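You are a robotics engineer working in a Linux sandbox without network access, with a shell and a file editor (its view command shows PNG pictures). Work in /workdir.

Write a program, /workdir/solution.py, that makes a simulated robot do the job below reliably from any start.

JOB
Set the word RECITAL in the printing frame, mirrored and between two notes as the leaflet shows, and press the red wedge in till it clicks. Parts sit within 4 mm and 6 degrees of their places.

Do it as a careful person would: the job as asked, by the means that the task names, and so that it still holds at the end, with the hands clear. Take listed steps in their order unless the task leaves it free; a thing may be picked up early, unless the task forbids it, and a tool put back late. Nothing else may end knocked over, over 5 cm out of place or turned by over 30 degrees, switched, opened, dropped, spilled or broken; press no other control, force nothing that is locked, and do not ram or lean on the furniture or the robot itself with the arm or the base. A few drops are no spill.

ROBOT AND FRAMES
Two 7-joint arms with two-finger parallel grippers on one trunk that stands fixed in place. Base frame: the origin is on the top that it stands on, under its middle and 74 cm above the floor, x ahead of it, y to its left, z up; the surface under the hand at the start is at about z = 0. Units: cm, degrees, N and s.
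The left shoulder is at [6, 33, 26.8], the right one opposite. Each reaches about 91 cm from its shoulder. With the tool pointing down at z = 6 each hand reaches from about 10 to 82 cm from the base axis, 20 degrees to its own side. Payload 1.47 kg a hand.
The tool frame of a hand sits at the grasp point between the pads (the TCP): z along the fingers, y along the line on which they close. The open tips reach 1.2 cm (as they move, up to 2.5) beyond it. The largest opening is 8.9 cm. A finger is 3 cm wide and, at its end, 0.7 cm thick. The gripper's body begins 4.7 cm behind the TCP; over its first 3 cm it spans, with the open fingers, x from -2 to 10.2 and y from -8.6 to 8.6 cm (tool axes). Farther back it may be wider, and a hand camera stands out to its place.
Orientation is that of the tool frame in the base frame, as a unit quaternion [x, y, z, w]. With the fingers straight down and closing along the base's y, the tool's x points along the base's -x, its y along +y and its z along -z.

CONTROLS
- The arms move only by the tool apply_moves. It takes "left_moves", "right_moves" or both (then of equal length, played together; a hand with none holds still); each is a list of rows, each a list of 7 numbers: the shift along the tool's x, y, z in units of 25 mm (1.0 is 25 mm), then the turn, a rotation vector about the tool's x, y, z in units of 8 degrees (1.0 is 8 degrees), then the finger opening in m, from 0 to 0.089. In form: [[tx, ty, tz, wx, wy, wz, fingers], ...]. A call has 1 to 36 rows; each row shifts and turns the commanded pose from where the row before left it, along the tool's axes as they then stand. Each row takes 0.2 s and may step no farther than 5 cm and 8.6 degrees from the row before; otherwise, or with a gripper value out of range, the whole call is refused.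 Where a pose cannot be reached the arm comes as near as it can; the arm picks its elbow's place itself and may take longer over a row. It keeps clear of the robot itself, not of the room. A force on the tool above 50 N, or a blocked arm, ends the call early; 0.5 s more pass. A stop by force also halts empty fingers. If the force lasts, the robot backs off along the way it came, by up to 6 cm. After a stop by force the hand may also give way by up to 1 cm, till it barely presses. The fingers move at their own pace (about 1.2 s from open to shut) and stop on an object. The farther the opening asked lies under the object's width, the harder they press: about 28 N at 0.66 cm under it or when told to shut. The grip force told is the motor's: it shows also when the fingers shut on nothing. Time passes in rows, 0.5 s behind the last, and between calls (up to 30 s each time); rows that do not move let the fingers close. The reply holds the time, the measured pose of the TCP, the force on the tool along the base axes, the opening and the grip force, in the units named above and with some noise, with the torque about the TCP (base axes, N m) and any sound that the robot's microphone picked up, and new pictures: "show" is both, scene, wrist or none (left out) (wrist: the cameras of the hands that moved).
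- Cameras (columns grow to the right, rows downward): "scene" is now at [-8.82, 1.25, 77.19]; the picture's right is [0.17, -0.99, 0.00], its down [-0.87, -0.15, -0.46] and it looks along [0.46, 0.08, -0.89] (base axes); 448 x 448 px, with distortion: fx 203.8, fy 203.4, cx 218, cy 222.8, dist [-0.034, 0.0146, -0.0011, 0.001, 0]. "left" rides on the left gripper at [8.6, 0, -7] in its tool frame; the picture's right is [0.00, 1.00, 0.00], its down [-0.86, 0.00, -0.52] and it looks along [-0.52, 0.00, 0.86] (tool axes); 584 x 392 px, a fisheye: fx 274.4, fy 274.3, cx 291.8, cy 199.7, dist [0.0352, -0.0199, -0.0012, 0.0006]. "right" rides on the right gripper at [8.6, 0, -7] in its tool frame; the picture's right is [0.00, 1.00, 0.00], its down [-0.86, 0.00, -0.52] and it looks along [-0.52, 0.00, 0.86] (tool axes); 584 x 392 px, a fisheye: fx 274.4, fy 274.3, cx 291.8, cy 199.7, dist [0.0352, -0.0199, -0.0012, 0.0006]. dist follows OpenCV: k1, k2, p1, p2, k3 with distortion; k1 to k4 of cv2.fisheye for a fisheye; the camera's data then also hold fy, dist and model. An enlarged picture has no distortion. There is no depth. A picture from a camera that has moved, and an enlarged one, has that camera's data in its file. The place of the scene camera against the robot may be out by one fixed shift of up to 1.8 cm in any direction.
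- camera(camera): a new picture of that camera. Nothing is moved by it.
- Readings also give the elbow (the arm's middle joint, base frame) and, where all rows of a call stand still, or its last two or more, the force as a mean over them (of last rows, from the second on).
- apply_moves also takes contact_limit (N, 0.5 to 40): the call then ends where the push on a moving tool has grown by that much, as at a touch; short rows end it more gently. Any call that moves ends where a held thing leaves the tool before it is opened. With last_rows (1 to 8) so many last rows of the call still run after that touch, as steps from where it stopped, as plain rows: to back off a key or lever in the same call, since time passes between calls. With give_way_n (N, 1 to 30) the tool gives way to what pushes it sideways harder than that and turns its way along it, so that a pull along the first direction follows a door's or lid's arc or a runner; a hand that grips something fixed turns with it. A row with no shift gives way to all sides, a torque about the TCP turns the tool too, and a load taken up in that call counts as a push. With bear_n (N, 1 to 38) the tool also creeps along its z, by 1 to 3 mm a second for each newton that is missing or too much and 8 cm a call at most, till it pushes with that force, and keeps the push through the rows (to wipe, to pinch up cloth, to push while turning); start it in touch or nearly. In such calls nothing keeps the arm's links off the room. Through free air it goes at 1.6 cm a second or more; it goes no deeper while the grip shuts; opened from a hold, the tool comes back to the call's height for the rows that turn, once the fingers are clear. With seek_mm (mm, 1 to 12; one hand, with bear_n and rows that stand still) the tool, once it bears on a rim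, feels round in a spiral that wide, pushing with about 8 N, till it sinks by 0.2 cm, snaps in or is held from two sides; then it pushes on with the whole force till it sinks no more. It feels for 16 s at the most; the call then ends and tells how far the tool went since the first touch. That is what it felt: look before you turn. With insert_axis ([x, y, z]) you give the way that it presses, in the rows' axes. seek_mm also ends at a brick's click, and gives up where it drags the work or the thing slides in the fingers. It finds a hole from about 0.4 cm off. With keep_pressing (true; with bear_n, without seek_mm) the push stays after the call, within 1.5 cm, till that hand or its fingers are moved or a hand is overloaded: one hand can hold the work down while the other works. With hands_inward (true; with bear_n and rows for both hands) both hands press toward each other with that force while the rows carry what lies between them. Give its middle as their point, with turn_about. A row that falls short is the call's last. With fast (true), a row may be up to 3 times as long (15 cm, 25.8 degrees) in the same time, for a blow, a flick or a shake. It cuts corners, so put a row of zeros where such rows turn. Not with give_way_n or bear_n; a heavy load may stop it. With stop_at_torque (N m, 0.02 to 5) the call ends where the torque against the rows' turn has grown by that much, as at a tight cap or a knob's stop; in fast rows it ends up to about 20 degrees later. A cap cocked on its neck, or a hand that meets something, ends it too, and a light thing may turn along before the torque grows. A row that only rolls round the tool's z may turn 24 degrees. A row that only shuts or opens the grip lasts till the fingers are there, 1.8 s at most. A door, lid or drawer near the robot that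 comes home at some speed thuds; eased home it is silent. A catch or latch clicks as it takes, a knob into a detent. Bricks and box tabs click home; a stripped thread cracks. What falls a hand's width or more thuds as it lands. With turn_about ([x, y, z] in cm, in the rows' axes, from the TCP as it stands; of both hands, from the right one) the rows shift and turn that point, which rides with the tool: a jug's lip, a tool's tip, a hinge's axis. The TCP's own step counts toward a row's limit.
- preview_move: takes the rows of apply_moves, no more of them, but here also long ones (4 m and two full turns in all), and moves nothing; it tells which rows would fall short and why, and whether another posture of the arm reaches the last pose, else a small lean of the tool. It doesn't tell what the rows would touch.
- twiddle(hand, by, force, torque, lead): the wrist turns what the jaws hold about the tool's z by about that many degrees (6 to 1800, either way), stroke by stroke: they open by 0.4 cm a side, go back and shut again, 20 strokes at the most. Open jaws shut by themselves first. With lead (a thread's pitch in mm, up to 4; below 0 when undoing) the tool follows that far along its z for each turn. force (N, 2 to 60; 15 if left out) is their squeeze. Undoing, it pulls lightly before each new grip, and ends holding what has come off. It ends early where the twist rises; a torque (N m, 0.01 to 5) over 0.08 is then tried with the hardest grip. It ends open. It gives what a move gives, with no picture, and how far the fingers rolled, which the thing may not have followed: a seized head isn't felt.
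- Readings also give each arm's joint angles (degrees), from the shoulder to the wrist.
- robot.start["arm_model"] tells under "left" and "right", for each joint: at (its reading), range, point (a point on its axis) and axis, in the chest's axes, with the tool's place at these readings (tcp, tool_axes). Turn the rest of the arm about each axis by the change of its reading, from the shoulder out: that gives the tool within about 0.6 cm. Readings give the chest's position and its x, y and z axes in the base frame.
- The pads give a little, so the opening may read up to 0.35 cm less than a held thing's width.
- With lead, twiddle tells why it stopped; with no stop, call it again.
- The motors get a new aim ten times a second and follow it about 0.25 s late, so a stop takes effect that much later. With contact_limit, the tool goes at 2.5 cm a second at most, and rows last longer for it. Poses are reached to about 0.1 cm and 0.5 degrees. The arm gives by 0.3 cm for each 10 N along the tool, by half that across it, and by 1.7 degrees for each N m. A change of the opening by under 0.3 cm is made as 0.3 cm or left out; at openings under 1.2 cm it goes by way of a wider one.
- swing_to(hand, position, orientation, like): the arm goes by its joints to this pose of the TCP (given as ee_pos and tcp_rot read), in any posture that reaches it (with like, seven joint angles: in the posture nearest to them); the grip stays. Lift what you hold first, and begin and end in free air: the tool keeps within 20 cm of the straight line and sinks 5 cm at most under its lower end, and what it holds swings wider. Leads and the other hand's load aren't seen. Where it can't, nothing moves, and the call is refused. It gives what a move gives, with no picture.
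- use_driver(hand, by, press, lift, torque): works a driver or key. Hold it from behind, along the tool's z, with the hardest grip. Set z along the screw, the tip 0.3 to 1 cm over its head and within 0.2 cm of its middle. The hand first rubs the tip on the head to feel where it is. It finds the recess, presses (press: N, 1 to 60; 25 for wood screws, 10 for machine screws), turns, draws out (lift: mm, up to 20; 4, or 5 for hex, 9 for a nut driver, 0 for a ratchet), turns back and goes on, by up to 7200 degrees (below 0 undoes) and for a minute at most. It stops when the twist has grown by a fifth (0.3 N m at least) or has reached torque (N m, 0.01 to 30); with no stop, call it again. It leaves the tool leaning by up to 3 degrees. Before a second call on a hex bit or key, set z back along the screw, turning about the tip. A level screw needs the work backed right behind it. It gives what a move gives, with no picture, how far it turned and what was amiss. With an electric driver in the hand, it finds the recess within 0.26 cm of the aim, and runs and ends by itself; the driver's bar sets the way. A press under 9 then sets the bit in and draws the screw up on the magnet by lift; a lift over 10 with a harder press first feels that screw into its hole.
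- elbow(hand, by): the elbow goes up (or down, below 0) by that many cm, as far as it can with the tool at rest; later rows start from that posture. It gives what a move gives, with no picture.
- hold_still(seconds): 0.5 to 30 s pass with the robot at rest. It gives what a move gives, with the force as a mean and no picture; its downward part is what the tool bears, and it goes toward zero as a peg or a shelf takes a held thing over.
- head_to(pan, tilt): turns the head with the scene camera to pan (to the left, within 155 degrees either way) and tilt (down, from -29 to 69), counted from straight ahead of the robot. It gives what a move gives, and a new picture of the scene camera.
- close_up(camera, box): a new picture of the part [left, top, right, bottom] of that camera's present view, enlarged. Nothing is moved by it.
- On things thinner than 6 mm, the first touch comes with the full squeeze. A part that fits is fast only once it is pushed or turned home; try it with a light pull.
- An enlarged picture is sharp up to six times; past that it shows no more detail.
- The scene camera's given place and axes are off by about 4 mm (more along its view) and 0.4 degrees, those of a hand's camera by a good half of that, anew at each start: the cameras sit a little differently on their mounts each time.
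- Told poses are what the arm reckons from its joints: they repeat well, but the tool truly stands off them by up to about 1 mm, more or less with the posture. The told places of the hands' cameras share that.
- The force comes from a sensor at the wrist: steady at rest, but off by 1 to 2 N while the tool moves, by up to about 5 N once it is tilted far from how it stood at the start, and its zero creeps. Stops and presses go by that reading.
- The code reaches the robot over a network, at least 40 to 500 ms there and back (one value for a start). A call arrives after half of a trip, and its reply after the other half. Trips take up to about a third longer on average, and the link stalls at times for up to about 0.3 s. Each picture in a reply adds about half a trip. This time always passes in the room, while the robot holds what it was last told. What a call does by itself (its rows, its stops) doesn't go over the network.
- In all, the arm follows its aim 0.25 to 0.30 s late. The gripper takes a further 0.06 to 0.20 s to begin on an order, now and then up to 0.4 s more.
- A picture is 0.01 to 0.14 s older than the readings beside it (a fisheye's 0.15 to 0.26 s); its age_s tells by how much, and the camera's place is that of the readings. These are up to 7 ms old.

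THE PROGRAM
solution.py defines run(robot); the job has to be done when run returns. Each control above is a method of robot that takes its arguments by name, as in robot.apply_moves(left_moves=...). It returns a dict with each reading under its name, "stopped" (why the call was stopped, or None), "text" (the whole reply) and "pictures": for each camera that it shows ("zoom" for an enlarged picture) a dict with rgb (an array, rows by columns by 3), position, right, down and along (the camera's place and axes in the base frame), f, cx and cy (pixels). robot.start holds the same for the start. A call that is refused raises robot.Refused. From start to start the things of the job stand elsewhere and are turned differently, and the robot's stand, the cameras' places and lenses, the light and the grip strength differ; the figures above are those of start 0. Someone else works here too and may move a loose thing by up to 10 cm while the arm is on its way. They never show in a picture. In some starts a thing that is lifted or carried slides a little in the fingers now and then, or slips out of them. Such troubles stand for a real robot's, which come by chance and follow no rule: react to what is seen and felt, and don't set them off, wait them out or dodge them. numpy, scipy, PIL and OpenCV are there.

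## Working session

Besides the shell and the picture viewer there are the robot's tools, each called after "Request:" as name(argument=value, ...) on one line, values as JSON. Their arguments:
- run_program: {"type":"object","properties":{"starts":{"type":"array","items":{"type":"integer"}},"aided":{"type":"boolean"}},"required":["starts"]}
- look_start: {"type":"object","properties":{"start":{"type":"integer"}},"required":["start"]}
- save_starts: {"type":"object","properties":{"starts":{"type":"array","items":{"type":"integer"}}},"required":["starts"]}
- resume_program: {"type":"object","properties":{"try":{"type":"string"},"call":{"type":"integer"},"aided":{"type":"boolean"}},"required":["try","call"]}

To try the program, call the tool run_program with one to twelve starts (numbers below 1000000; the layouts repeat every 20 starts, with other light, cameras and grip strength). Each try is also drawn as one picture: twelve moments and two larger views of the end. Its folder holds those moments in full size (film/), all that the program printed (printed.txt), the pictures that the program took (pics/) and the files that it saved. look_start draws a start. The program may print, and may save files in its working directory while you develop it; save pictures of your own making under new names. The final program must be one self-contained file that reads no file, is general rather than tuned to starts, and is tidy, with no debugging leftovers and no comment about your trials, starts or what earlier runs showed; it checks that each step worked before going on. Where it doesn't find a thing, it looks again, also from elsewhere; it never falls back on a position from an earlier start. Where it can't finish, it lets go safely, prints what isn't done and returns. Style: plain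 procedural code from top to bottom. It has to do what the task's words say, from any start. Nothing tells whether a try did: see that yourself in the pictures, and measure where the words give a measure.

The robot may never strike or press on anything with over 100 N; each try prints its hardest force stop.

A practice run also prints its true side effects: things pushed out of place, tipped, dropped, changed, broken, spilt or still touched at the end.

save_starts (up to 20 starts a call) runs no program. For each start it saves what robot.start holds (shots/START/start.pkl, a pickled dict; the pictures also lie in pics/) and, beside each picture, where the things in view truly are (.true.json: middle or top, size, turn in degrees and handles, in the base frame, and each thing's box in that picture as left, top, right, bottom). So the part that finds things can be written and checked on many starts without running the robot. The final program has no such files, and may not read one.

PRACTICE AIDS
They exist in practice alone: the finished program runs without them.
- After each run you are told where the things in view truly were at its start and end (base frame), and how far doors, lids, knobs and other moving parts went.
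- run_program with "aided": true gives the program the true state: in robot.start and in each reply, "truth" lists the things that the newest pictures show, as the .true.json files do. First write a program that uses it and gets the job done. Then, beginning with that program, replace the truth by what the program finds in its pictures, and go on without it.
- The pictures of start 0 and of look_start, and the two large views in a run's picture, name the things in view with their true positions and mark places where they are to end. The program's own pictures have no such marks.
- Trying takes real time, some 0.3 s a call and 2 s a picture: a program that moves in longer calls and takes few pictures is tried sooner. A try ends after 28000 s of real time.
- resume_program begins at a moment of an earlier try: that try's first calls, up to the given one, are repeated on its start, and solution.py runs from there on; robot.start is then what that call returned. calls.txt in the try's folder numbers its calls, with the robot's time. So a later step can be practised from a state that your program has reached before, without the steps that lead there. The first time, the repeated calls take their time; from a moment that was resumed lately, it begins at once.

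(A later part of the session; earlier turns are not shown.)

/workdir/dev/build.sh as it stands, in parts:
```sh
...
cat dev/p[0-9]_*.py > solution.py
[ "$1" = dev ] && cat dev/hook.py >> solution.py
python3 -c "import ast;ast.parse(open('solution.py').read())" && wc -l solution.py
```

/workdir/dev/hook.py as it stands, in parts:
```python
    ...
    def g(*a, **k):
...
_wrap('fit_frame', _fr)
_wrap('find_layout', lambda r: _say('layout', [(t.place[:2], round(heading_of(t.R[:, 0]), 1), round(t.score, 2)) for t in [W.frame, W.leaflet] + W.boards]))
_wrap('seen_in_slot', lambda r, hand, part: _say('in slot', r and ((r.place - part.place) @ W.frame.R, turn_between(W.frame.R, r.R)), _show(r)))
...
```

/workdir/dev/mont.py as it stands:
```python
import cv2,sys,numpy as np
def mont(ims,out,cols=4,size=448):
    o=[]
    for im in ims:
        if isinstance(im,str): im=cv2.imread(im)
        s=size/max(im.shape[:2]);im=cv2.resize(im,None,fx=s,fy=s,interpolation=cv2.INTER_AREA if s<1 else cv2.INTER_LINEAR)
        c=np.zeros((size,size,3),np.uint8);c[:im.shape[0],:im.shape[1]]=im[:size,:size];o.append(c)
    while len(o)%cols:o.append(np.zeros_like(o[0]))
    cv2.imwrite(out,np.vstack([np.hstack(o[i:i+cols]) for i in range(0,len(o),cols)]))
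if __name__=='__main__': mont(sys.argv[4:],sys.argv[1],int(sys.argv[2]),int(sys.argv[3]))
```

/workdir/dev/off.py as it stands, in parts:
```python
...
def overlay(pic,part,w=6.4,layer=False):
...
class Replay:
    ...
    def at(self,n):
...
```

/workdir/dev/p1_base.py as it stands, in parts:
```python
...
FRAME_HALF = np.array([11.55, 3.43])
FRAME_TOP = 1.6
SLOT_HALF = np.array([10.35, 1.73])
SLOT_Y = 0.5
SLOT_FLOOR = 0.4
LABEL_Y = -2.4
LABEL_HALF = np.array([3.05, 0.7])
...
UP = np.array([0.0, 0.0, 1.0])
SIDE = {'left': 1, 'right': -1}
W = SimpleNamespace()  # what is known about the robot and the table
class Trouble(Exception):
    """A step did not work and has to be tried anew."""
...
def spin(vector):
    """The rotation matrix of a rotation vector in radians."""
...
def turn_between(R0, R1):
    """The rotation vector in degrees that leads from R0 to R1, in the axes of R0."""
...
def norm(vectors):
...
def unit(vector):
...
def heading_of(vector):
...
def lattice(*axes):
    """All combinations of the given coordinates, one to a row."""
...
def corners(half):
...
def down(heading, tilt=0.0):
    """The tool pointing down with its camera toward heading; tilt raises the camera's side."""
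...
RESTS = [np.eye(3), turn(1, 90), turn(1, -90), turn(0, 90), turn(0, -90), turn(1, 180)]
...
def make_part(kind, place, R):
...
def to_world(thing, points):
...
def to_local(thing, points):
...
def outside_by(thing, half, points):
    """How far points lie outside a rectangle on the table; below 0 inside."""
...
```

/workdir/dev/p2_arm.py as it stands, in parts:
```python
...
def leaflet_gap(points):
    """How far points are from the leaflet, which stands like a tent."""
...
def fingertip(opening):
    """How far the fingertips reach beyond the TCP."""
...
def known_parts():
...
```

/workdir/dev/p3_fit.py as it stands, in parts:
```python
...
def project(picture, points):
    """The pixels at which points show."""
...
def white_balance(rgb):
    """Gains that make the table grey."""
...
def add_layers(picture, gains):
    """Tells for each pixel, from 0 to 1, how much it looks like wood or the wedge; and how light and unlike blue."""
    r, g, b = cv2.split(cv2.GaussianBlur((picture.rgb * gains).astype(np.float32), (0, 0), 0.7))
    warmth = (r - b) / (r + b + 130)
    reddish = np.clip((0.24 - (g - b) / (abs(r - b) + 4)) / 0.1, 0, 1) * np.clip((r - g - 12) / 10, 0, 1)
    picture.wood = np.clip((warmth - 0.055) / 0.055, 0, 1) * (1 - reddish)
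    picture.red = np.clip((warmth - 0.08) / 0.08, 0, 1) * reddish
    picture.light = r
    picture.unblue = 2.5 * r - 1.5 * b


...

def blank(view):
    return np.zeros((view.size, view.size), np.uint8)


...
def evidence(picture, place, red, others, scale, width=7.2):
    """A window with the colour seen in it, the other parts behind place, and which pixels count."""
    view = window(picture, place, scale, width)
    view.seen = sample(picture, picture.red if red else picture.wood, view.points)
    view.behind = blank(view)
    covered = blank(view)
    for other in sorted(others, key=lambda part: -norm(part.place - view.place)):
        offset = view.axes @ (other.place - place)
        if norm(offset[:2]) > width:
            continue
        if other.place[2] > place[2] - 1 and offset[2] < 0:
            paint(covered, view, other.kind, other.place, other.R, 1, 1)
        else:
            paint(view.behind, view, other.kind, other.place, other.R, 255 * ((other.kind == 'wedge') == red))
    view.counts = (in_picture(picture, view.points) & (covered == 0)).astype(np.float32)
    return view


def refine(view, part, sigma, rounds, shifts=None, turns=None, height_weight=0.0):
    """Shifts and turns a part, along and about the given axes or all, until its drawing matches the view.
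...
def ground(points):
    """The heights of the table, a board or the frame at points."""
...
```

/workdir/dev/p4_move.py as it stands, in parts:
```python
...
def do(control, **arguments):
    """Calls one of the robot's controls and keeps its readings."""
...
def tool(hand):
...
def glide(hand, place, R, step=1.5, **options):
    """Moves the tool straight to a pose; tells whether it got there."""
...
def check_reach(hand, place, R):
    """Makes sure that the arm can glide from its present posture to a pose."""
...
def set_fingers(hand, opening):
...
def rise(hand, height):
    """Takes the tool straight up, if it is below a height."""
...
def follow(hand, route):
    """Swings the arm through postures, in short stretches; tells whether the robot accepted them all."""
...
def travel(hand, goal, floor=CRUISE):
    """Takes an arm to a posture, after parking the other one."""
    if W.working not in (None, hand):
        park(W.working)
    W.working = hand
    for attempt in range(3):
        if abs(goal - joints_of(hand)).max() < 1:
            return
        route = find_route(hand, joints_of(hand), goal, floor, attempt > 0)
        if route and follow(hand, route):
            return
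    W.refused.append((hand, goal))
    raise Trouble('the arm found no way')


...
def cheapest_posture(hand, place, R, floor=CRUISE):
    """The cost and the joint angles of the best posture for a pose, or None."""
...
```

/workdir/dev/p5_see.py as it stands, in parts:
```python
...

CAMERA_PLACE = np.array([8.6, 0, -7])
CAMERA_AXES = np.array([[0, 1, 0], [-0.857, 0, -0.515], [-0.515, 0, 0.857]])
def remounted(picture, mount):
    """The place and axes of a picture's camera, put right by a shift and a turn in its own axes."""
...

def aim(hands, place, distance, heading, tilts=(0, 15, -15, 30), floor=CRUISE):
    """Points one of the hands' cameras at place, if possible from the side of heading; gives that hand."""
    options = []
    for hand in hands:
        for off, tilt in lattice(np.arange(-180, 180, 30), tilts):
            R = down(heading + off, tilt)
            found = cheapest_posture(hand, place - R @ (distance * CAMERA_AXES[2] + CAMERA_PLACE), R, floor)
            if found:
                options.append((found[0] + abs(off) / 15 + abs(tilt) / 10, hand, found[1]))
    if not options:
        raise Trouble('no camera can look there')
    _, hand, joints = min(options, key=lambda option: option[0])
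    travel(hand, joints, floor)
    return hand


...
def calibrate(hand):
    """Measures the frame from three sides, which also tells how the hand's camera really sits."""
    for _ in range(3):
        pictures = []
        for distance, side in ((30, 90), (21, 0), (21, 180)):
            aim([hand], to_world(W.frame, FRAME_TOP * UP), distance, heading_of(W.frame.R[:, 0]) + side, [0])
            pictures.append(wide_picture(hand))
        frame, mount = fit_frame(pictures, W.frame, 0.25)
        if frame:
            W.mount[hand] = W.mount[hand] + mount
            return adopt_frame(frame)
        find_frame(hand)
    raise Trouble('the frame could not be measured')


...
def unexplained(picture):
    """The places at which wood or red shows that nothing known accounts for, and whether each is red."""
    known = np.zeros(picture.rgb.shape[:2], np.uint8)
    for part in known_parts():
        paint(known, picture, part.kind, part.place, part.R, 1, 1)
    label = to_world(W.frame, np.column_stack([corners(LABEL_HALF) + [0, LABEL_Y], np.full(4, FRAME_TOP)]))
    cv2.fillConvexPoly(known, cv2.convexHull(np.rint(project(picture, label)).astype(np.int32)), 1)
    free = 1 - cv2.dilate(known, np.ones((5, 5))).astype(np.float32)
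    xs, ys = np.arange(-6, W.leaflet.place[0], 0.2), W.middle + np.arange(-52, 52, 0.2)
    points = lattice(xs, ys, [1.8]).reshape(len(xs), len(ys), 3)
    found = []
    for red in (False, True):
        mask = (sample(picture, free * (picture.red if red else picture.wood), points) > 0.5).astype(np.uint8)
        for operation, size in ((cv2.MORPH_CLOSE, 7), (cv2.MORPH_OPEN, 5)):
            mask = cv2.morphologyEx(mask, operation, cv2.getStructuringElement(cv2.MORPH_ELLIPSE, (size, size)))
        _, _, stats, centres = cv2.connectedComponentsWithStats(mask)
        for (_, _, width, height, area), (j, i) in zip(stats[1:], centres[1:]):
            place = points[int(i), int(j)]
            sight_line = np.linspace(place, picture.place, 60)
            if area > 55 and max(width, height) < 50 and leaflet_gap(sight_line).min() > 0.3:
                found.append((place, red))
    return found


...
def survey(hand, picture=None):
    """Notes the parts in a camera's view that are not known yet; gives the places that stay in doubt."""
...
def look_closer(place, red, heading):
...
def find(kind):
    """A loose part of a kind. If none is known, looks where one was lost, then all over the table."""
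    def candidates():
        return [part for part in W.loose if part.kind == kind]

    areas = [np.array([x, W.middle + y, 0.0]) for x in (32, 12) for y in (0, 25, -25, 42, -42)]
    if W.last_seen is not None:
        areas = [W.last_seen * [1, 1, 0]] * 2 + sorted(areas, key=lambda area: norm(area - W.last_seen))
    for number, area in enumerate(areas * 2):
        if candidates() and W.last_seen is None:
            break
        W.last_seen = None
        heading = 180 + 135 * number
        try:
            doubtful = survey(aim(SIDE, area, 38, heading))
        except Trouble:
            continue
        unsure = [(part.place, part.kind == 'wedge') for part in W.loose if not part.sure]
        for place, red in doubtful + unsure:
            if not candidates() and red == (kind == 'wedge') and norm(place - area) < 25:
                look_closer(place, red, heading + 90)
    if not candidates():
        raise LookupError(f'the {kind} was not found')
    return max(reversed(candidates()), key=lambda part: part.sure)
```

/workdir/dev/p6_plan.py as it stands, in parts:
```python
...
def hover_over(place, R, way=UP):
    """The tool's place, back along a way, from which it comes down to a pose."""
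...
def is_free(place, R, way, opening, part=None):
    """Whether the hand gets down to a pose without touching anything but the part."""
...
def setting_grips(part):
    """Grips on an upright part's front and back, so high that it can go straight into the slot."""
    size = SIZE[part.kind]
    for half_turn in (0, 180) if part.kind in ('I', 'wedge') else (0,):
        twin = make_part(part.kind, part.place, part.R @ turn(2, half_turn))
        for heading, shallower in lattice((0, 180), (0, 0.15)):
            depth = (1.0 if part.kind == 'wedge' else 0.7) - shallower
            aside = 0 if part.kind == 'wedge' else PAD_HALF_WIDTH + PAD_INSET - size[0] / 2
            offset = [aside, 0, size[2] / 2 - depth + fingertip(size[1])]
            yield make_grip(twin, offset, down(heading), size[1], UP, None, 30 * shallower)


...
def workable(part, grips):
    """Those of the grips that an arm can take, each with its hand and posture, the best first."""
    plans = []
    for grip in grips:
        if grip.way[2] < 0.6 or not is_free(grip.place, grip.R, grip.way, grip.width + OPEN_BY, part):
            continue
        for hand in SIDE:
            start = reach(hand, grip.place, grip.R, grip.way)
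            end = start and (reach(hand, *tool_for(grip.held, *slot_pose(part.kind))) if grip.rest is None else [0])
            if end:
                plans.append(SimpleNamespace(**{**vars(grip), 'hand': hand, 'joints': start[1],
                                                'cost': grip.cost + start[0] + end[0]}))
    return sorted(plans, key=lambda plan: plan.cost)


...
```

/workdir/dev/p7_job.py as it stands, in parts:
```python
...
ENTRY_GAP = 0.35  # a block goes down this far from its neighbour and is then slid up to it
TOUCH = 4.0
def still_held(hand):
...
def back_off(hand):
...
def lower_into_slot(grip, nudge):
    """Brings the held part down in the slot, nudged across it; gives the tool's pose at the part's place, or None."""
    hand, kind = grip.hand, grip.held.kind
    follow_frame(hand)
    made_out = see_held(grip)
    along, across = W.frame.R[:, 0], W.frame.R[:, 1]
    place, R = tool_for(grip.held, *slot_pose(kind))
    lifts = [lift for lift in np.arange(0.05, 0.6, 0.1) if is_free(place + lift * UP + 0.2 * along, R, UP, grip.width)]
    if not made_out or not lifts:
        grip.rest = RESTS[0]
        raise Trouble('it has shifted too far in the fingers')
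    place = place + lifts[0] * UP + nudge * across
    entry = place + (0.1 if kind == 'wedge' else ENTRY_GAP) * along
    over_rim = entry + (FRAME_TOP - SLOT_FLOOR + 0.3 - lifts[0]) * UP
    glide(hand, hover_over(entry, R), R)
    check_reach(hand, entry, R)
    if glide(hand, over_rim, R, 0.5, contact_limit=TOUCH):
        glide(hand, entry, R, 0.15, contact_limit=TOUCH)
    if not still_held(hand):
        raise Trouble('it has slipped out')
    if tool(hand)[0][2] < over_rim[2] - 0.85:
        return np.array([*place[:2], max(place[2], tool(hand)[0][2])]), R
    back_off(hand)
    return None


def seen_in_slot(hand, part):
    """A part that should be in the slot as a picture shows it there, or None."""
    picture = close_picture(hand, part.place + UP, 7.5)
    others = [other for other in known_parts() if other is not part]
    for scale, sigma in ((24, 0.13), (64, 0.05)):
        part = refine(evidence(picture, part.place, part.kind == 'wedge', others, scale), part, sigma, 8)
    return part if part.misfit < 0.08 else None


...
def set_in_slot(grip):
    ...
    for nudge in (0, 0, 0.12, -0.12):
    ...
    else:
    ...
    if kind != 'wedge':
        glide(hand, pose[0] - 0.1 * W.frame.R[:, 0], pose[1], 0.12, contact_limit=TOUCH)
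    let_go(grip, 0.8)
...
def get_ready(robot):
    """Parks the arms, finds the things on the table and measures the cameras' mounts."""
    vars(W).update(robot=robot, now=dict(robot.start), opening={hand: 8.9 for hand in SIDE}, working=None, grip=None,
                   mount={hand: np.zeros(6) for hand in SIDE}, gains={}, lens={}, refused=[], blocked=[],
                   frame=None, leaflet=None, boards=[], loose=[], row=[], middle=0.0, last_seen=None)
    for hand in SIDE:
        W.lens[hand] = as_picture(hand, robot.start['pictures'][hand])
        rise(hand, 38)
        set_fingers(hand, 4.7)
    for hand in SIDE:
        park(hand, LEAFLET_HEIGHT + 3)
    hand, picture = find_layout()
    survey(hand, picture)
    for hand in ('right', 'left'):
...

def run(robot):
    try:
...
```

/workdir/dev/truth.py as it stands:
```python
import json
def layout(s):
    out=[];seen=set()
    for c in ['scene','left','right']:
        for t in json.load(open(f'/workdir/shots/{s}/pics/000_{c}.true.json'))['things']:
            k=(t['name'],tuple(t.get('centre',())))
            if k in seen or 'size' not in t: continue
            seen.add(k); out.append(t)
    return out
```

```bash
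cd /workdir; cat > /tmp/t3.py <<'E'
exec(open('/workdir/dev/off.py').read())
r=Replay(9)
ims=[]
for n in (53,79,81,97):
    h,p=r.at(n);g=W.grip
    place,R=tool(h)
    ex=make_part('note',place+R@g.p0,R@g.R0)
    fine=evidence(p,ex.place,False,known_parts(),64)
    for st in (0,0.2,-0.2):
        q=make_part('note',ex.place+st*unit(ex.place-p.place),ex.R)
        for sg in (0.1,0.05,0.05,0.03):
            q=refine(fine,q,sg,10,turns=[R[:,1]])
        print(n,(q.place-place)@R,turn_between(g.R0,R.T@q.R),q.error,q.misfit)
    ims+=[overlay(p,q,5),overlay(p,q,5,True)]
h,p=r.at(62);ims.append(p.rgb[:,:,::-1])
h,p=r.at(61);ims.append(p.rgb[:,:,::-1])
h,p=r.at(52);ims.append(p.rgb[:,:,::-1])
h,p=r.at(53);ims.append(p.rgb[:,:,::-1])
mont(ims,'/workdir/v/z.png',4,420)
E
python3 /tmp/t3.py
```

```text
53 [ 1.05 -0.05  2.96] [-0.   2.3 -0. ] 0.8444783717233361 0.03541347949478541
53 [ 1.07 -0.05  2.94] [0.   1.94 0.  ] 0.8503226362606661 0.03597149102063956
53 [ 1.08 -0.05  2.93] [ 0.    2.25 -0.  ] 0.8324720439930056 0.03410828978297781
79 [ 0.67 -0.04  3.01] [ 0.    3.14 -0.  ] 1.3942373794471843 0.04646866041230876
79 [ 0.68 -0.03  3.01] [ 0.    3.14 -0.  ] 1.395951173345765 0.04664084557117831
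79 [ 0.63 -0.04  3.07] [ 0.   3.5 -0. ] 1.4065840647866548 0.047833740363618524
81 [ 0.78 -0.07  2.85] [0.   0.94 0.  ] 0.8515737286762873 0.03039187805607818
81 [ 0.79 -0.07  2.83] [ 0.    0.98 -0.  ] 0.8462917492219536 0.02970198658982016
81 [ 0.79 -0.08  2.82] [0.   1.13 0.  ] 0.8459648758869434 0.03028155170207581
97 [ 0.8  -0.05  2.95] [ 0.    2.07 -0.  ] 1.2414044428698663 0.048568111477289344
97 [ 0.82 -0.05  2.92] [0.   1.79 0.  ] 1.2279030183393942 0.047471146470175765
97 [ 0.74 -0.06  3.03] [ 0.    2.31 -0.  ] 1.2437108287817544 0.04915284534046492
```

View /workdir/v/z.png

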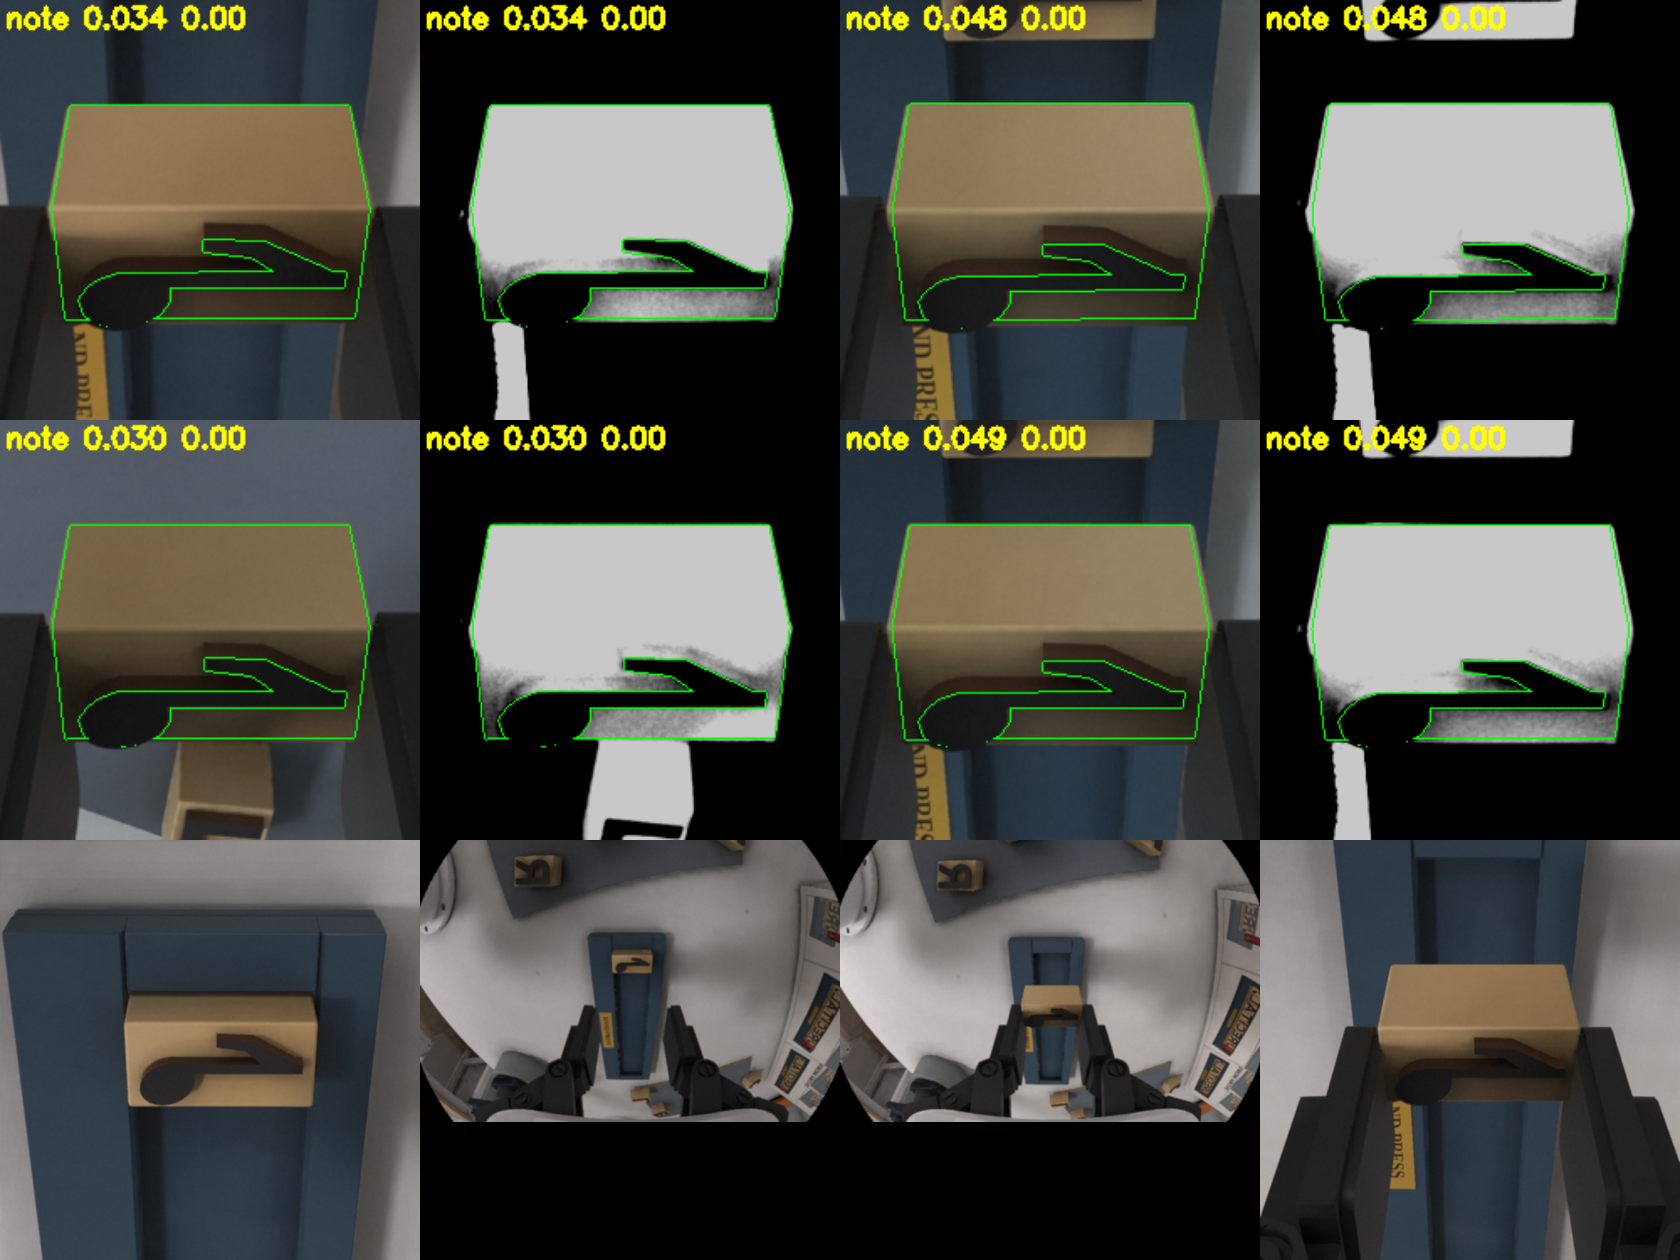

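```bash
cd /workdir; python3 - <<'E'
s=open('dev/p3_fit.py').read()
s=s.replace("    warmth = (r - b) / (r + b + 130)\n","    warmth = (r - b) / (r + b + 0.6 * cv2.GaussianBlur(r + b, (0, 0), 3) + 12)\n")
s=s.replace('''    covered = blank(view)
    for other in sorted''','''    covered = blank(view)
    paint_label(view.behind, view, 255 * (not red))
    for other in sorted''')
s=s.replace('''def blank(view):''','''def paint_label(canvas, view, shade):
    label = to_world(W.frame, np.column_stack([corners(LABEL_HALF) + [0, LABEL_Y], np.full(4, FRAME_TOP)]))
    if ((label - view.place) @ view.axes[2] > 1).all():
        cv2.fillConvexPoly(canvas, cv2.convexHull(np.rint(project(view, label)).astype(np.int32)), shade)


def blank(view):''')
open('dev/p3_fit.py','w').write(s)
s=open('dev/p5_see.py').read()
a=s.index("    label = to_world(W.frame, np.column_stack");b=s.index("    free = 1 - cv2")
s=s[:a]+"    paint_label(known, picture, 1)\n"+s[b:]
open('dev/p5_see.py','w').write(s)
E
sed -i 's/for n in (53,79,81,97):/for n in (53,79,81,97,99,115,132,149):/; s/for st in (0,0.2,-0.2)/for st in (0,0.2)/; s/^    ims+=\[overlay/    if n<98: ims+=[overlay/' /tmp/t3.py; sed -i '/^h,p=r.at/d' /tmp/t3.py; python3 /tmp/t3.py
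```

```text
53 [ 1.14 -0.06  2.82] [ 0.    0.85 -0.  ] 0.6428039951892377 0.015367074168962276
53 [ 1.16 -0.05  2.8 ] [ 0.    0.96 -0.  ] 0.6446036475639008 0.015455043741314598
79 [ 0.81 -0.04  2.79] [ 0.    0.98 -0.  ] 0.9517674642167923 0.02190066504616093
79 [ 0.8  -0.04  2.8 ] [ 0.    1.24 -0.  ] 0.9517069888428306 0.021369366646038907
81 [ 0.84 -0.08  2.74] [-0.    0.63 -0.  ] 0.6391144779926257 0.005814207177479406
81 [ 0.84 -0.08  2.74] [-0.    0.62  0.  ] 0.639708892938471 0.0058832645439673625
97 [ 0.89 -0.06  2.81] [ 0.    0.72 -0.  ] 1.0229561306242454 0.021475292835076217
97 [ 0.88 -0.06  2.83] [ 0.    0.88 -0.  ] 1.0224975006157944 0.020649220123198902
99 [ 0.88 -0.12  2.74] [0.   0.41 0.  ] 0.6453772787012628 0.0073842733152019524
99 [ 0.87 -0.13  2.74] [0.   0.32 0.  ] 0.6471604063999978 0.0075786781541310085
115 [ 0.9  -0.07  2.82] [ 0.    1.01 -0.  ] 0.9289353972404595 0.019953787100946058
115 [ 0.89 -0.07  2.83] [0.   0.97 0.  ] 0.9300083360906459 0.019977590018533845
132 [ 0.82 -0.05  2.71] [ 0.    1.15 -0.  ] 0.9680541608439481 0.022353895846475274
132 [ 0.82 -0.05  2.71] [-0.   1.1 -0. ] 0.9673285233008131 0.0224761382816054
149 [ 0.82 -0.06  2.69] [ 0.    0.83 -0.  ] 0.9379898425074792 0.021675158921262296
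149 [ 0.82 -0.06  2.69] [0.   0.85 0.  ] 0.9379267040221065 0.021758801175807193
```

View /workdir/v/z.png

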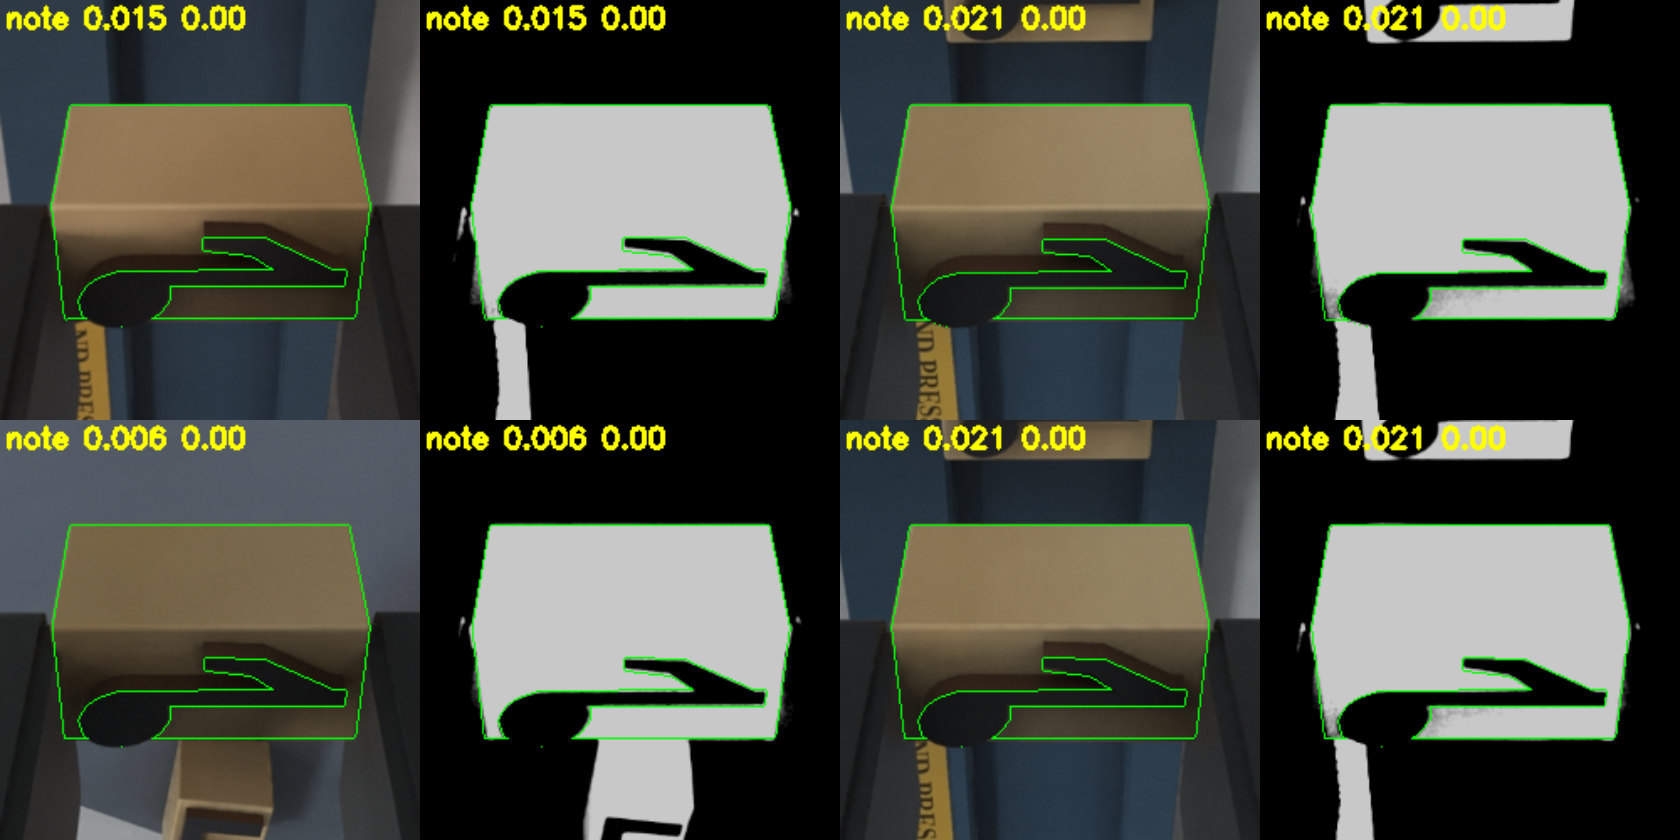

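```bash
cd /workdir; cat > /tmp/t3.py <<'E'
exec(open('/workdir/dev/off.py').read())
r=Replay(9)
ims=[]
for n in (53,79,44,71):
    h,p=r.at(n);g=W.grip
    place,R=tool(h);w=W.now[h+'_grip_width']
    print(n,h,place,w,(p.place-place)@R,W.mount[h])
    im=p.rgb[:,:,::-1].copy()
    for s in (1,-1):
        P=place+np.array([[1.5,s*w/2,fingertip(w)-2.5],[1.5,s*w/2,fingertip(w)],[-1.5,s*w/2,fingertip(w)],[-1.5,s*w/2,fingertip(w)-2.5]])@R.T
        cv2.polylines(im,[np.rint(project(p,P)).astype(np.int32)],False,(0,255,0),1)
    ims.append(im)
mont(ims,'/workdir/v/z.png',2,700)
E
python3 /tmp/t3.py; sed -n 40,60p runs/009_start0/calls.txt
```

```text
53 left [25.89 13.25 11.19] 3.38 [ 8.6  -0.17 -6.87] [-0.15 -0.04  0.26 -0.02 -0.06 -0.02]
79 right [25.94 13.31 11.24] 3.38 [ 8.53 -0.11 -7.06] [-0.11  0.01 -0.03  0.05  0.05 -0.01]
44 left [36.35 30.   11.18] 4.68 [ 8.33 -0.22 -6.93] [-0.15 -0.04  0.26 -0.02 -0.06 -0.02]
71 right [ 29.   -15.25  11.2 ] 4.72 [ 8.57 -0.05 -7.11] [-0.11  0.01 -0.03  0.05  0.05 -0.01]
40 75.6 s camera
41 76.3 s close_up
42 80.3 s swing_to
43 82.7 s swing_to
44 83.2 s close_up
45 85.6 s apply_moves
46 86.2 s preview_move
47 90.7 s apply_moves
48 92.5 s apply_moves
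49 94.9 s apply_moves
50 97.7 s swing_to
51 100.5 s swing_to
52 101.0 s camera
53 101.7 s close_up
54 103.1 s apply_moves
55 103.5 s preview_move
56 106.7 s apply_moves
57 110.0 s apply_moves
58 112.2 s apply_moves
59 113.6 s apply_moves
60 115.6 s apply_moves
```

View /workdir/v/z.png

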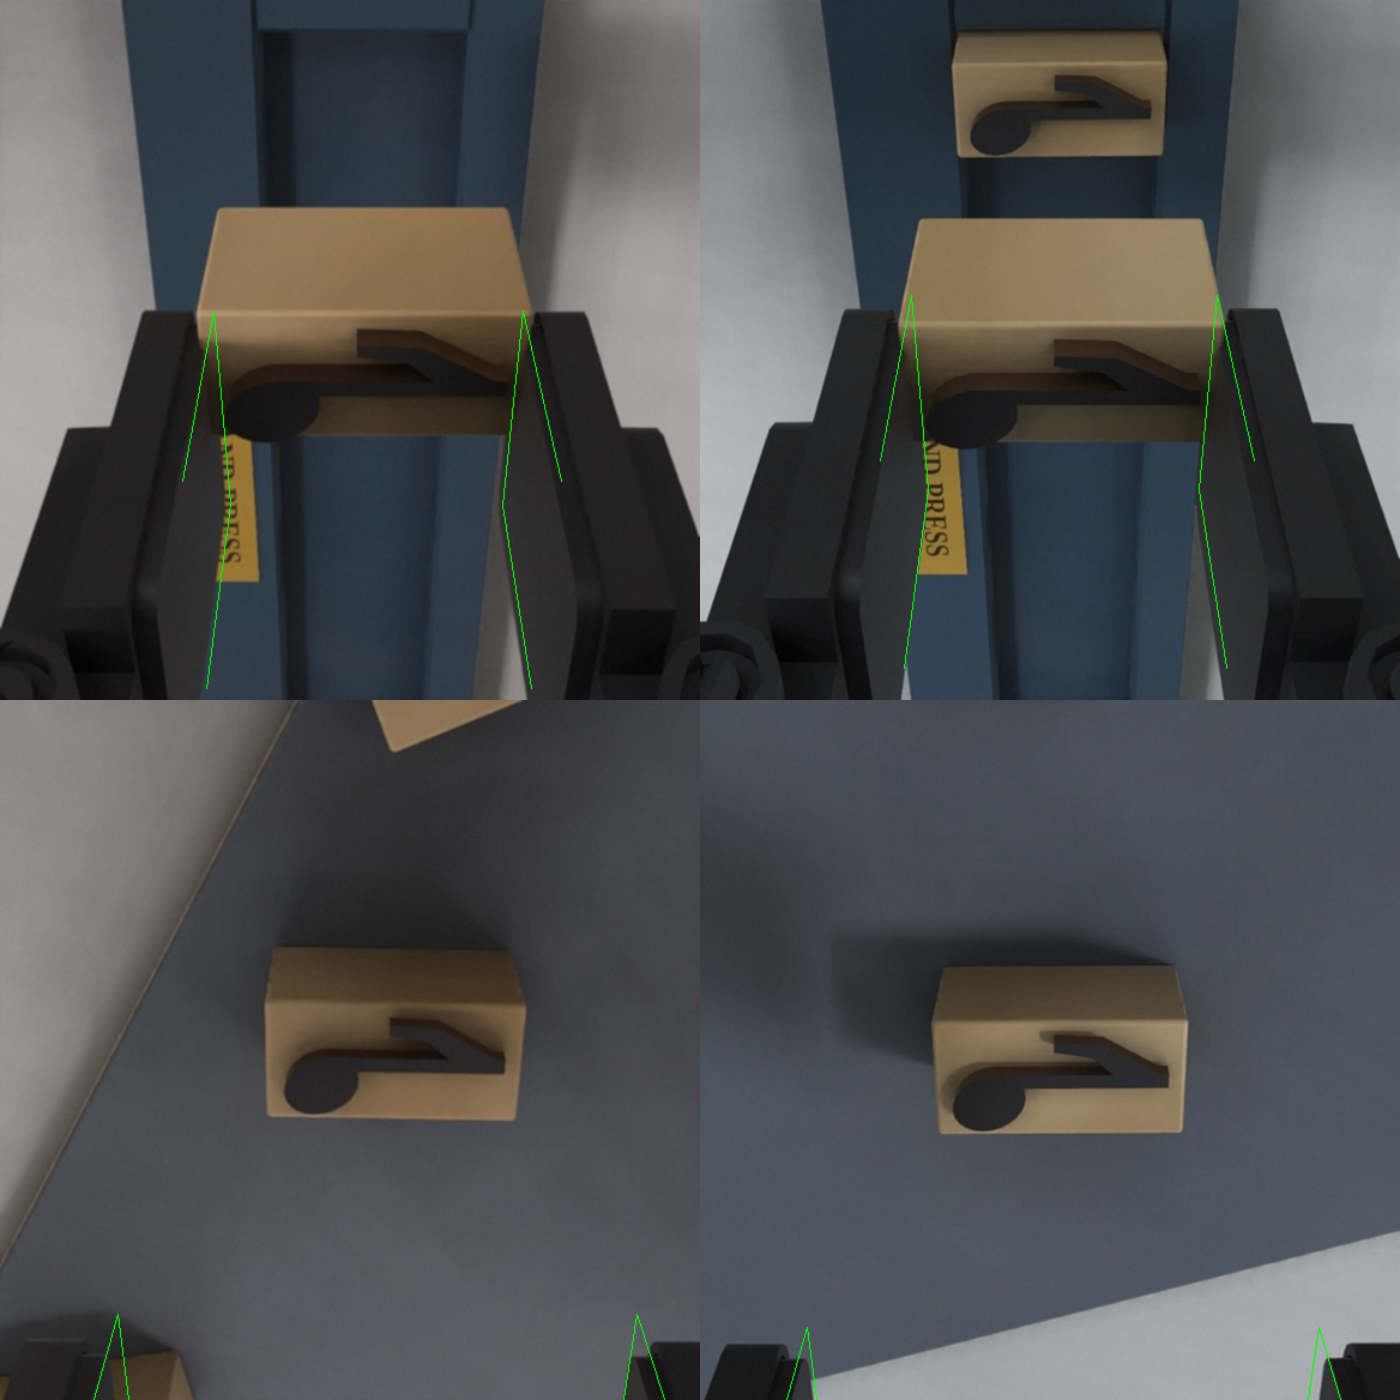

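```bash
cd /workdir; cat > /tmp/t3.py <<'E'
exec(open('/workdir/dev/off.py').read())
r=Replay(9)
calls=[l.split() for l in open(r.dir+'/calls.txt')]
for n in sorted(r.log)[10:48]:
    h,p=r.at(n);W.mount={k:np.zeros(6) for k in SIDE}
    e=r.log[n];st=pickle.loads(e['state']);st['mount']=W.mount;e['state']=pickle.dumps(st);h,p=r.at(n)
    place,R=tool(h)
    print(n,e['name'],h,'prev',calls[n-2][3],W.now['clock'],calls[n-1][1],(p.place-place)@R,turn_between(CAMERA_AXES.T,R.T@p.axes.T),place)
E
python3 /tmp/t3.py
```

```text
20 close_up left prev close_up 22.6 38.3 [ 8.56  0.15 -7.13] [-0.09 -0.1  -0.02] [24.59  5.03 40.14]
21 close_up left prev close_up 22.6 40.1 [ 8.56  0.15 -7.13] [-0.09 -0.1  -0.02] [24.59  5.03 40.14]
22 close_up left prev close_up 22.6 41.7 [ 8.56  0.15 -7.13] [-0.09 -0.1  -0.02] [24.59  5.03 40.14]
23 camera right prev close_up 22.6 42.6 [ 8.54 -0.01 -7.05] [-0.24  0.01 -0.03] [ 34.29 -32.96  46.24]
24 close_up right prev camera 22.6 43.2 [ 8.54 -0.01 -7.05] [-0.24  0.01 -0.03] [ 34.29 -32.96  46.24]
27 camera left prev swing_to 49.8 50.3 [ 8.54 -0.14 -7.15] [-0.19  0.13  0.11] [28.94  3.09 20.28]
29 camera left prev swing_to 53.4 53.8 [ 8.41  0.02 -7.18] [-0.04  0.11 -0.1 ] [21.72  3.41 12.53]
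32 camera left prev swing_to 59.7 60.1 [ 8.69 -0.01 -7.09] [-0.24 -0.08  0.06] [23.31  7.57 12.61]
35 camera right prev swing_to 66.7 67.1 [ 8.5  -0.01 -7.03] [-0.2   0.08 -0.05] [28.85  3.05 20.35]
37 camera right prev swing_to 69.8 70.2 [ 8.56 -0.02 -7.08] [-0.13  0.18 -0.08] [22.75  3.21 12.6 ]
39 camera right prev swing_to 74.4 74.8 [ 8.56  0.01 -7.08] [-0.27 -0.03  0.03] [23.17  7.53 12.58]
40 camera left prev camera 74.4 75.6 [ 8.57 -0.13 -7.12] [-0.16  0.03  0.02] [34.27 33.02 46.23]
41 close_up left prev camera 74.4 76.3 [ 8.57 -0.13 -7.12] [-0.16  0.03  0.02] [34.27 33.02 46.23]
44 close_up left prev swing_to 82.7 83.2 [ 8.43 -0.08 -7.17] [-0.09  0.03 -0.05] [36.35 30.   11.18]
52 camera left prev swing_to 100.5 101.0 [ 8.7  -0.02 -7.11] [-0.19 -0.11 -0.06] [25.89 13.25 11.19]
53 close_up left prev camera 100.5 101.7 [ 8.7  -0.02 -7.12] [-0.19 -0.12 -0.04] [25.89 13.25 11.19]
61 camera left prev apply_moves 115.6 116.0 [ 8.7  -0.03 -7.17] [-0.2  -0.04 -0.05] [25.85 13.18 11.13]
62 close_up left prev camera 115.6 116.7 [ 8.69 -0.03 -7.15] [-0.19 -0.06 -0.05] [25.85 13.18 11.13]
65 camera left prev swing_to 124.0 124.4 [ 8.56  0.12 -7.1 ] [-0.08  0.1  -0.19] [15.24 14.08 25.57]
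66 close_up left prev camera 124.0 125.1 [ 8.56  0.11 -7.1 ] [-0.09  0.11 -0.2 ] [15.24 14.08 25.57]
71 close_up right prev swing_to 136.9 137.4 [ 8.56  0.06 -7.08] [-0.09 -0.09 -0.01] [ 29.   -15.25  11.2 ]
78 camera right prev swing_to 152.6 153.0 [ 8.53 -0.02 -7.03] [-0.14 -0.06 -0.01] [25.94 13.31 11.24]
79 close_up right prev camera 152.6 153.6 [ 8.53 -0.01 -7.02] [-0.15 -0.08  0.02] [25.94 13.31 11.24]
81 close_up right prev swing_to 156.1 156.7 [ 8.58 -0.12 -7.09] [-0.16  0.25 -0.1 ] [ 29.56 -15.26  11.21]
89 close_up right prev swing_to 168.6 169.0 [ 8.57  0.02 -7.07] [-0.17 -0.07 -0.05] [ 29.26 -15.31  11.18]
96 camera right prev swing_to 183.4 183.8 [ 8.58 -0.03 -7.05] [-0.27 -0.07 -0.01] [25.89 13.11 11.24]
97 close_up right prev camera 183.4 184.5 [ 8.58 -0.03 -7.05] [-0.27 -0.07 -0.01] [25.89 13.11 11.24]
99 close_up right prev swing_to 186.9 187.3 [ 8.58 -0.16 -7.14] [-0.2   0.21 -0.16] [ 29.48 -15.54  11.16]
107 close_up right prev swing_to 200.3 200.7 [ 8.55 -0.02 -7.06] [-0.24 -0.03 -0.02] [ 29.27 -15.37  11.18]
114 camera right prev swing_to 215.1 215.5 [ 8.57 -0.06 -7.07] [-0.19  0.04 -0.03] [25.88 13.08 11.18]
115 close_up right prev camera 215.1 216.2 [ 8.58 -0.06 -7.07] [-0.19  0.05 -0.03] [25.88 13.08 11.18]
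117 close_up right prev swing_to 219.4 219.8 [ 8.54 -0.07 -7.05] [-0.19  0.1  -0.08] [ 29.54 -15.21  11.2 ]
124 close_up right prev apply_moves 231.5 232.0 [ 8.56 -0.03 -7.06] [-0.18  0.01 -0.04] [ 29.39 -15.36  11.19]
131 camera right prev swing_to 246.4 246.9 [ 8.56 -0.04 -7.09] [-0.21  0.06  0.  ] [25.88 13.11 11.18]
132 close_up right prev camera 246.4 247.5 [ 8.57 -0.04 -7.09] [-0.21  0.06  0.  ] [25.88 13.11 11.18]
134 close_up right prev swing_to 250.6 251.1 [ 8.52 -0.02 -7.05] [-0.24 -0.01  0.03] [ 29.5  -15.17  11.15]
141 close_up right prev apply_moves 263.1 263.6 [ 8.58 -0.04 -7.08] [-0.24  0.04  0.04] [ 29.31 -15.27  11.21]
148 camera right prev swing_to 278.2 278.7 [ 8.56 -0.04 -7.05] [-0.19  0.07  0.  ] [25.88 13.12 11.2 ]
```

```bash
cd /workdir; python3 - <<'E'
def sub(f,a,b):
    s=open(f).read()
    assert a in s,(f,a)
    open(f,'w').write(s.replace(a,b))
def between(f,a,b,new):
    s=open(f).read();i=s.index(a);j=s.index(b,i)
    open(f,'w').write(s[:i]+new+s[j:])
sub('dev/p1_base.py','SLOT_FLOOR = 0.4','SLOT_FLOOR = 0.78')
f='dev/p5_see.py'
between(f,'CAMERA_PLACE =','def aim(','''def remounted(camera, change):
    """A camera's place and axes after a shift and a turn in its own axes."""
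    return camera.place + change[:3] @ camera.axes, spin(np.radians(change[3:])) @ camera.axes


def lens_of(raw):
    return dict(f=np.array([raw['f'], raw.get('fy', raw['f'])]), centre=np.array([raw['cx'], raw['cy']]),
                fisheye=raw['dist'] if raw.get('model') == 'fisheye' else None)


def hand_camera(hand, raw):
    """A hand's camera, in the tool's axes, as one of its pictures tells it."""
    place, R = tool(hand)
    return SimpleNamespace(place=(raw['position'] - place) @ R, size=np.array(raw['rgb'].shape[1::-1]), lens=lens_of(raw),
                           axes=np.array([raw['right'], raw['down'], raw['along']]) @ R, gains=white_balance(raw['rgb']))


def view_from(hand, lens):
    place, R = tool(hand)
    return SimpleNamespace(place=place + R @ W.cameras[hand].place, axes=W.cameras[hand].axes @ R.T, **lens)


def as_picture(hand, raw):
    picture = view_from(hand, lens_of(raw))
    picture.rgb = raw['rgb']
    add_layers(picture, W.cameras[hand].gains)
    return picture


def wide_picture(hand):
    return as_picture(hand, do('camera', camera=hand)['pictures'][hand])


def close_picture(hand, place, width=9.5):
    """An enlarged picture of what lies around place."""
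    view, size = view_from(hand, W.cameras[hand].lens), W.cameras[hand].size
    side = int(np.clip(view.f[0] * width / norm(place - view.place), 98, size.min()))
    left, top = np.clip(project(view, place) - side / 2, 0, size - side).astype(int).tolist()
    return as_picture(hand, do('close_up', camera=hand, box=[left, top, left + side, top + side])['pictures']['zoom'])


''')
sub(f,"""            R = down(heading + off, tilt)
            found = cheapest_posture(hand, place - R @ (distance * CAMERA_AXES[2] + CAMERA_PLACE), R, floor)""",
"""            R, camera = down(heading + off, tilt), W.cameras[hand]
            found = cheapest_posture(hand, place - R @ (camera.place + distance * camera.axes[2]), R, floor)""")
sub(f,"            W.mount[hand] = W.mount[hand] + mount\n","            camera = W.cameras[hand]\n            camera.place, camera.axes = remounted(camera, mount)\n")
sub(f,"np.arange(-6, W.leaflet.place[0], 0.2), W.middle + np.arange(-52, 52, 0.2)","np.arange(-10, 70, 0.2), W.middle + np.arange(-64, 64, 0.2)")
sub(f,"""            if area > 55 and max(width, height) < 50 and leaflet_gap(sight_line).min() > 0.3:""",
"""            at_work = -4 < place[0] < W.leaflet.place[0] and abs(place[1] - W.middle) < 52
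            if area > 55 and max(width, height) < 50 and at_work and leaflet_gap(sight_line).min() > 0.3:""")
sub(f,"key=lambda part: part.sure)","key=lambda part: (outside_by(W.frame, FRAME_HALF, part.place) < 0, part.sure))")
f='dev/p4_move.py'
sub(f,"""        if route and follow(hand, route):
            return
""","""        if route and follow(hand, route):
            do('hold_still', seconds=0.5)
            return
""")
f='dev/p3_fit.py'
sub(f,"""    view.counts = (in_picture""","""    if place[2] < 3 and ground(place[None])[0] == SLOT_FLOOR:
        paint_near_walls(covered, view)
    view.counts = (in_picture""")
sub(f,"""def blank(view):""","""def paint_near_walls(canvas, view):
    \"\"\"Marks those of the frame's walls that stand between the camera and the slot.\"\"\"
    eye = to_local(W.frame, view.place)
    for axis, sign in ((0, 1), (0, -1), (1, 1), (1, -1)):
        inner = sign * SLOT_HALF[axis] + SLOT_Y * axis
        if sign * (eye[axis] - inner) > 0:
            spans = [np.linspace(-half, half, 9) for half in FRAME_HALF]
            spans[axis] = (inner, sign * FRAME_HALF[axis])
            paint_hull(canvas, view, to_world(W.frame, lattice(*spans, (0, FRAME_TOP))), 1)


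def blank(view):""")
between(f,"def paint_label","def paint_near_walls",'''def paint_hull(canvas, view, points, shade):
    points = points[(points - view.place) @ view.axes[2] > 3]
    if len(points) > 2:
        cv2.fillConvexPoly(canvas, cv2.convexHull(np.rint(project(view, points)).astype(np.int32)), shade)


def paint_label(canvas, view, shade):
    label = np.column_stack([corners(LABEL_HALF) + [0, LABEL_Y], np.full(4, FRAME_TOP)])
    paint_hull(canvas, view, to_world(W.frame, label), shade)


''')
f='dev/p6_plan.py'
sub(f,"""        for heading, shallower in lattice((0, 180), (0, 0.15)):
            depth = (1.0 if part.kind == 'wedge' else 0.7) - shallower
""","""        for heading, depth in lattice((0, 180), (1.0, 0.7)):
""")
sub(f,"30 * shallower)","15 * (1 - depth))")
f='dev/p7_job.py'
between(f,"    lifts = [lift for","def seen_in_slot",'''    if not made_out or not is_free(place + 0.25 * UP + 0.25 * along, R, UP, grip.width):
        grip.rest = RESTS[0]
        raise Trouble('it has shifted too far in the fingers')
    entry = place + nudge * across + (0.1 if kind == 'wedge' else ENTRY_GAP) * along
    depth = FRAME_TOP - SLOT_FLOOR
    glide(hand, hover_over(entry, R), R)
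    check_reach(hand, entry, R)
    if glide(hand, entry + (depth + 0.3) * UP, R, 0.5, contact_limit=TOUCH):
        glide(hand, entry - 0.1 * UP, R, 0.15, contact_limit=TOUCH)
    if not still_held(hand):
        raise Trouble('it has slipped out')
    if tool(hand)[0][2] < entry[2] + depth / 2:
        return np.array([*(place + nudge * across)[:2], tool(hand)[0][2] + 0.05]), R
    back_off(hand)
    return None


''')
sub(f,"pose[0] - 0.1 * W.frame.R[:, 0]","pose[0] - 0.2 * W.frame.R[:, 0]")
between(f,"    vars(W).update(","    for hand in SIDE:\n        park",'''    vars(W).update(robot=robot, now=dict(robot.start), opening={hand: 8.9 for hand in SIDE}, working=None, grip=None,
                   refused=[], blocked=[], frame=None, leaflet=None, boards=[], loose=[], row=[], middle=0.0,
                   last_seen=None)
    W.cameras = {hand: hand_camera(hand, robot.start['pictures'][hand]) for hand in SIDE}
    for hand in SIDE:
        rise(hand, 38)
        set_fingers(hand, 4.7)
''')
between(f,"    survey(hand, picture)","def run(",'''    doubtful = survey(hand, picture) + survey('right')
    calibrate('left')
    calibrate('right')
    for place, red in doubtful + survey('left'):
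        if all(norm(part.place - place) > 2 for part in W.loose):
            look_closer(place, red, 180)


''')
sub('dev/hook.py',"(t.place[:2], round(heading_of(t.R[:, 0]), 1), round(t.score, 2))","'%s %.1f %.2f' % (t.place[:2], heading_of(t.R[:, 0]), t.score)")
E
dev/build.sh dev
```

```text
1506 solution.py
```

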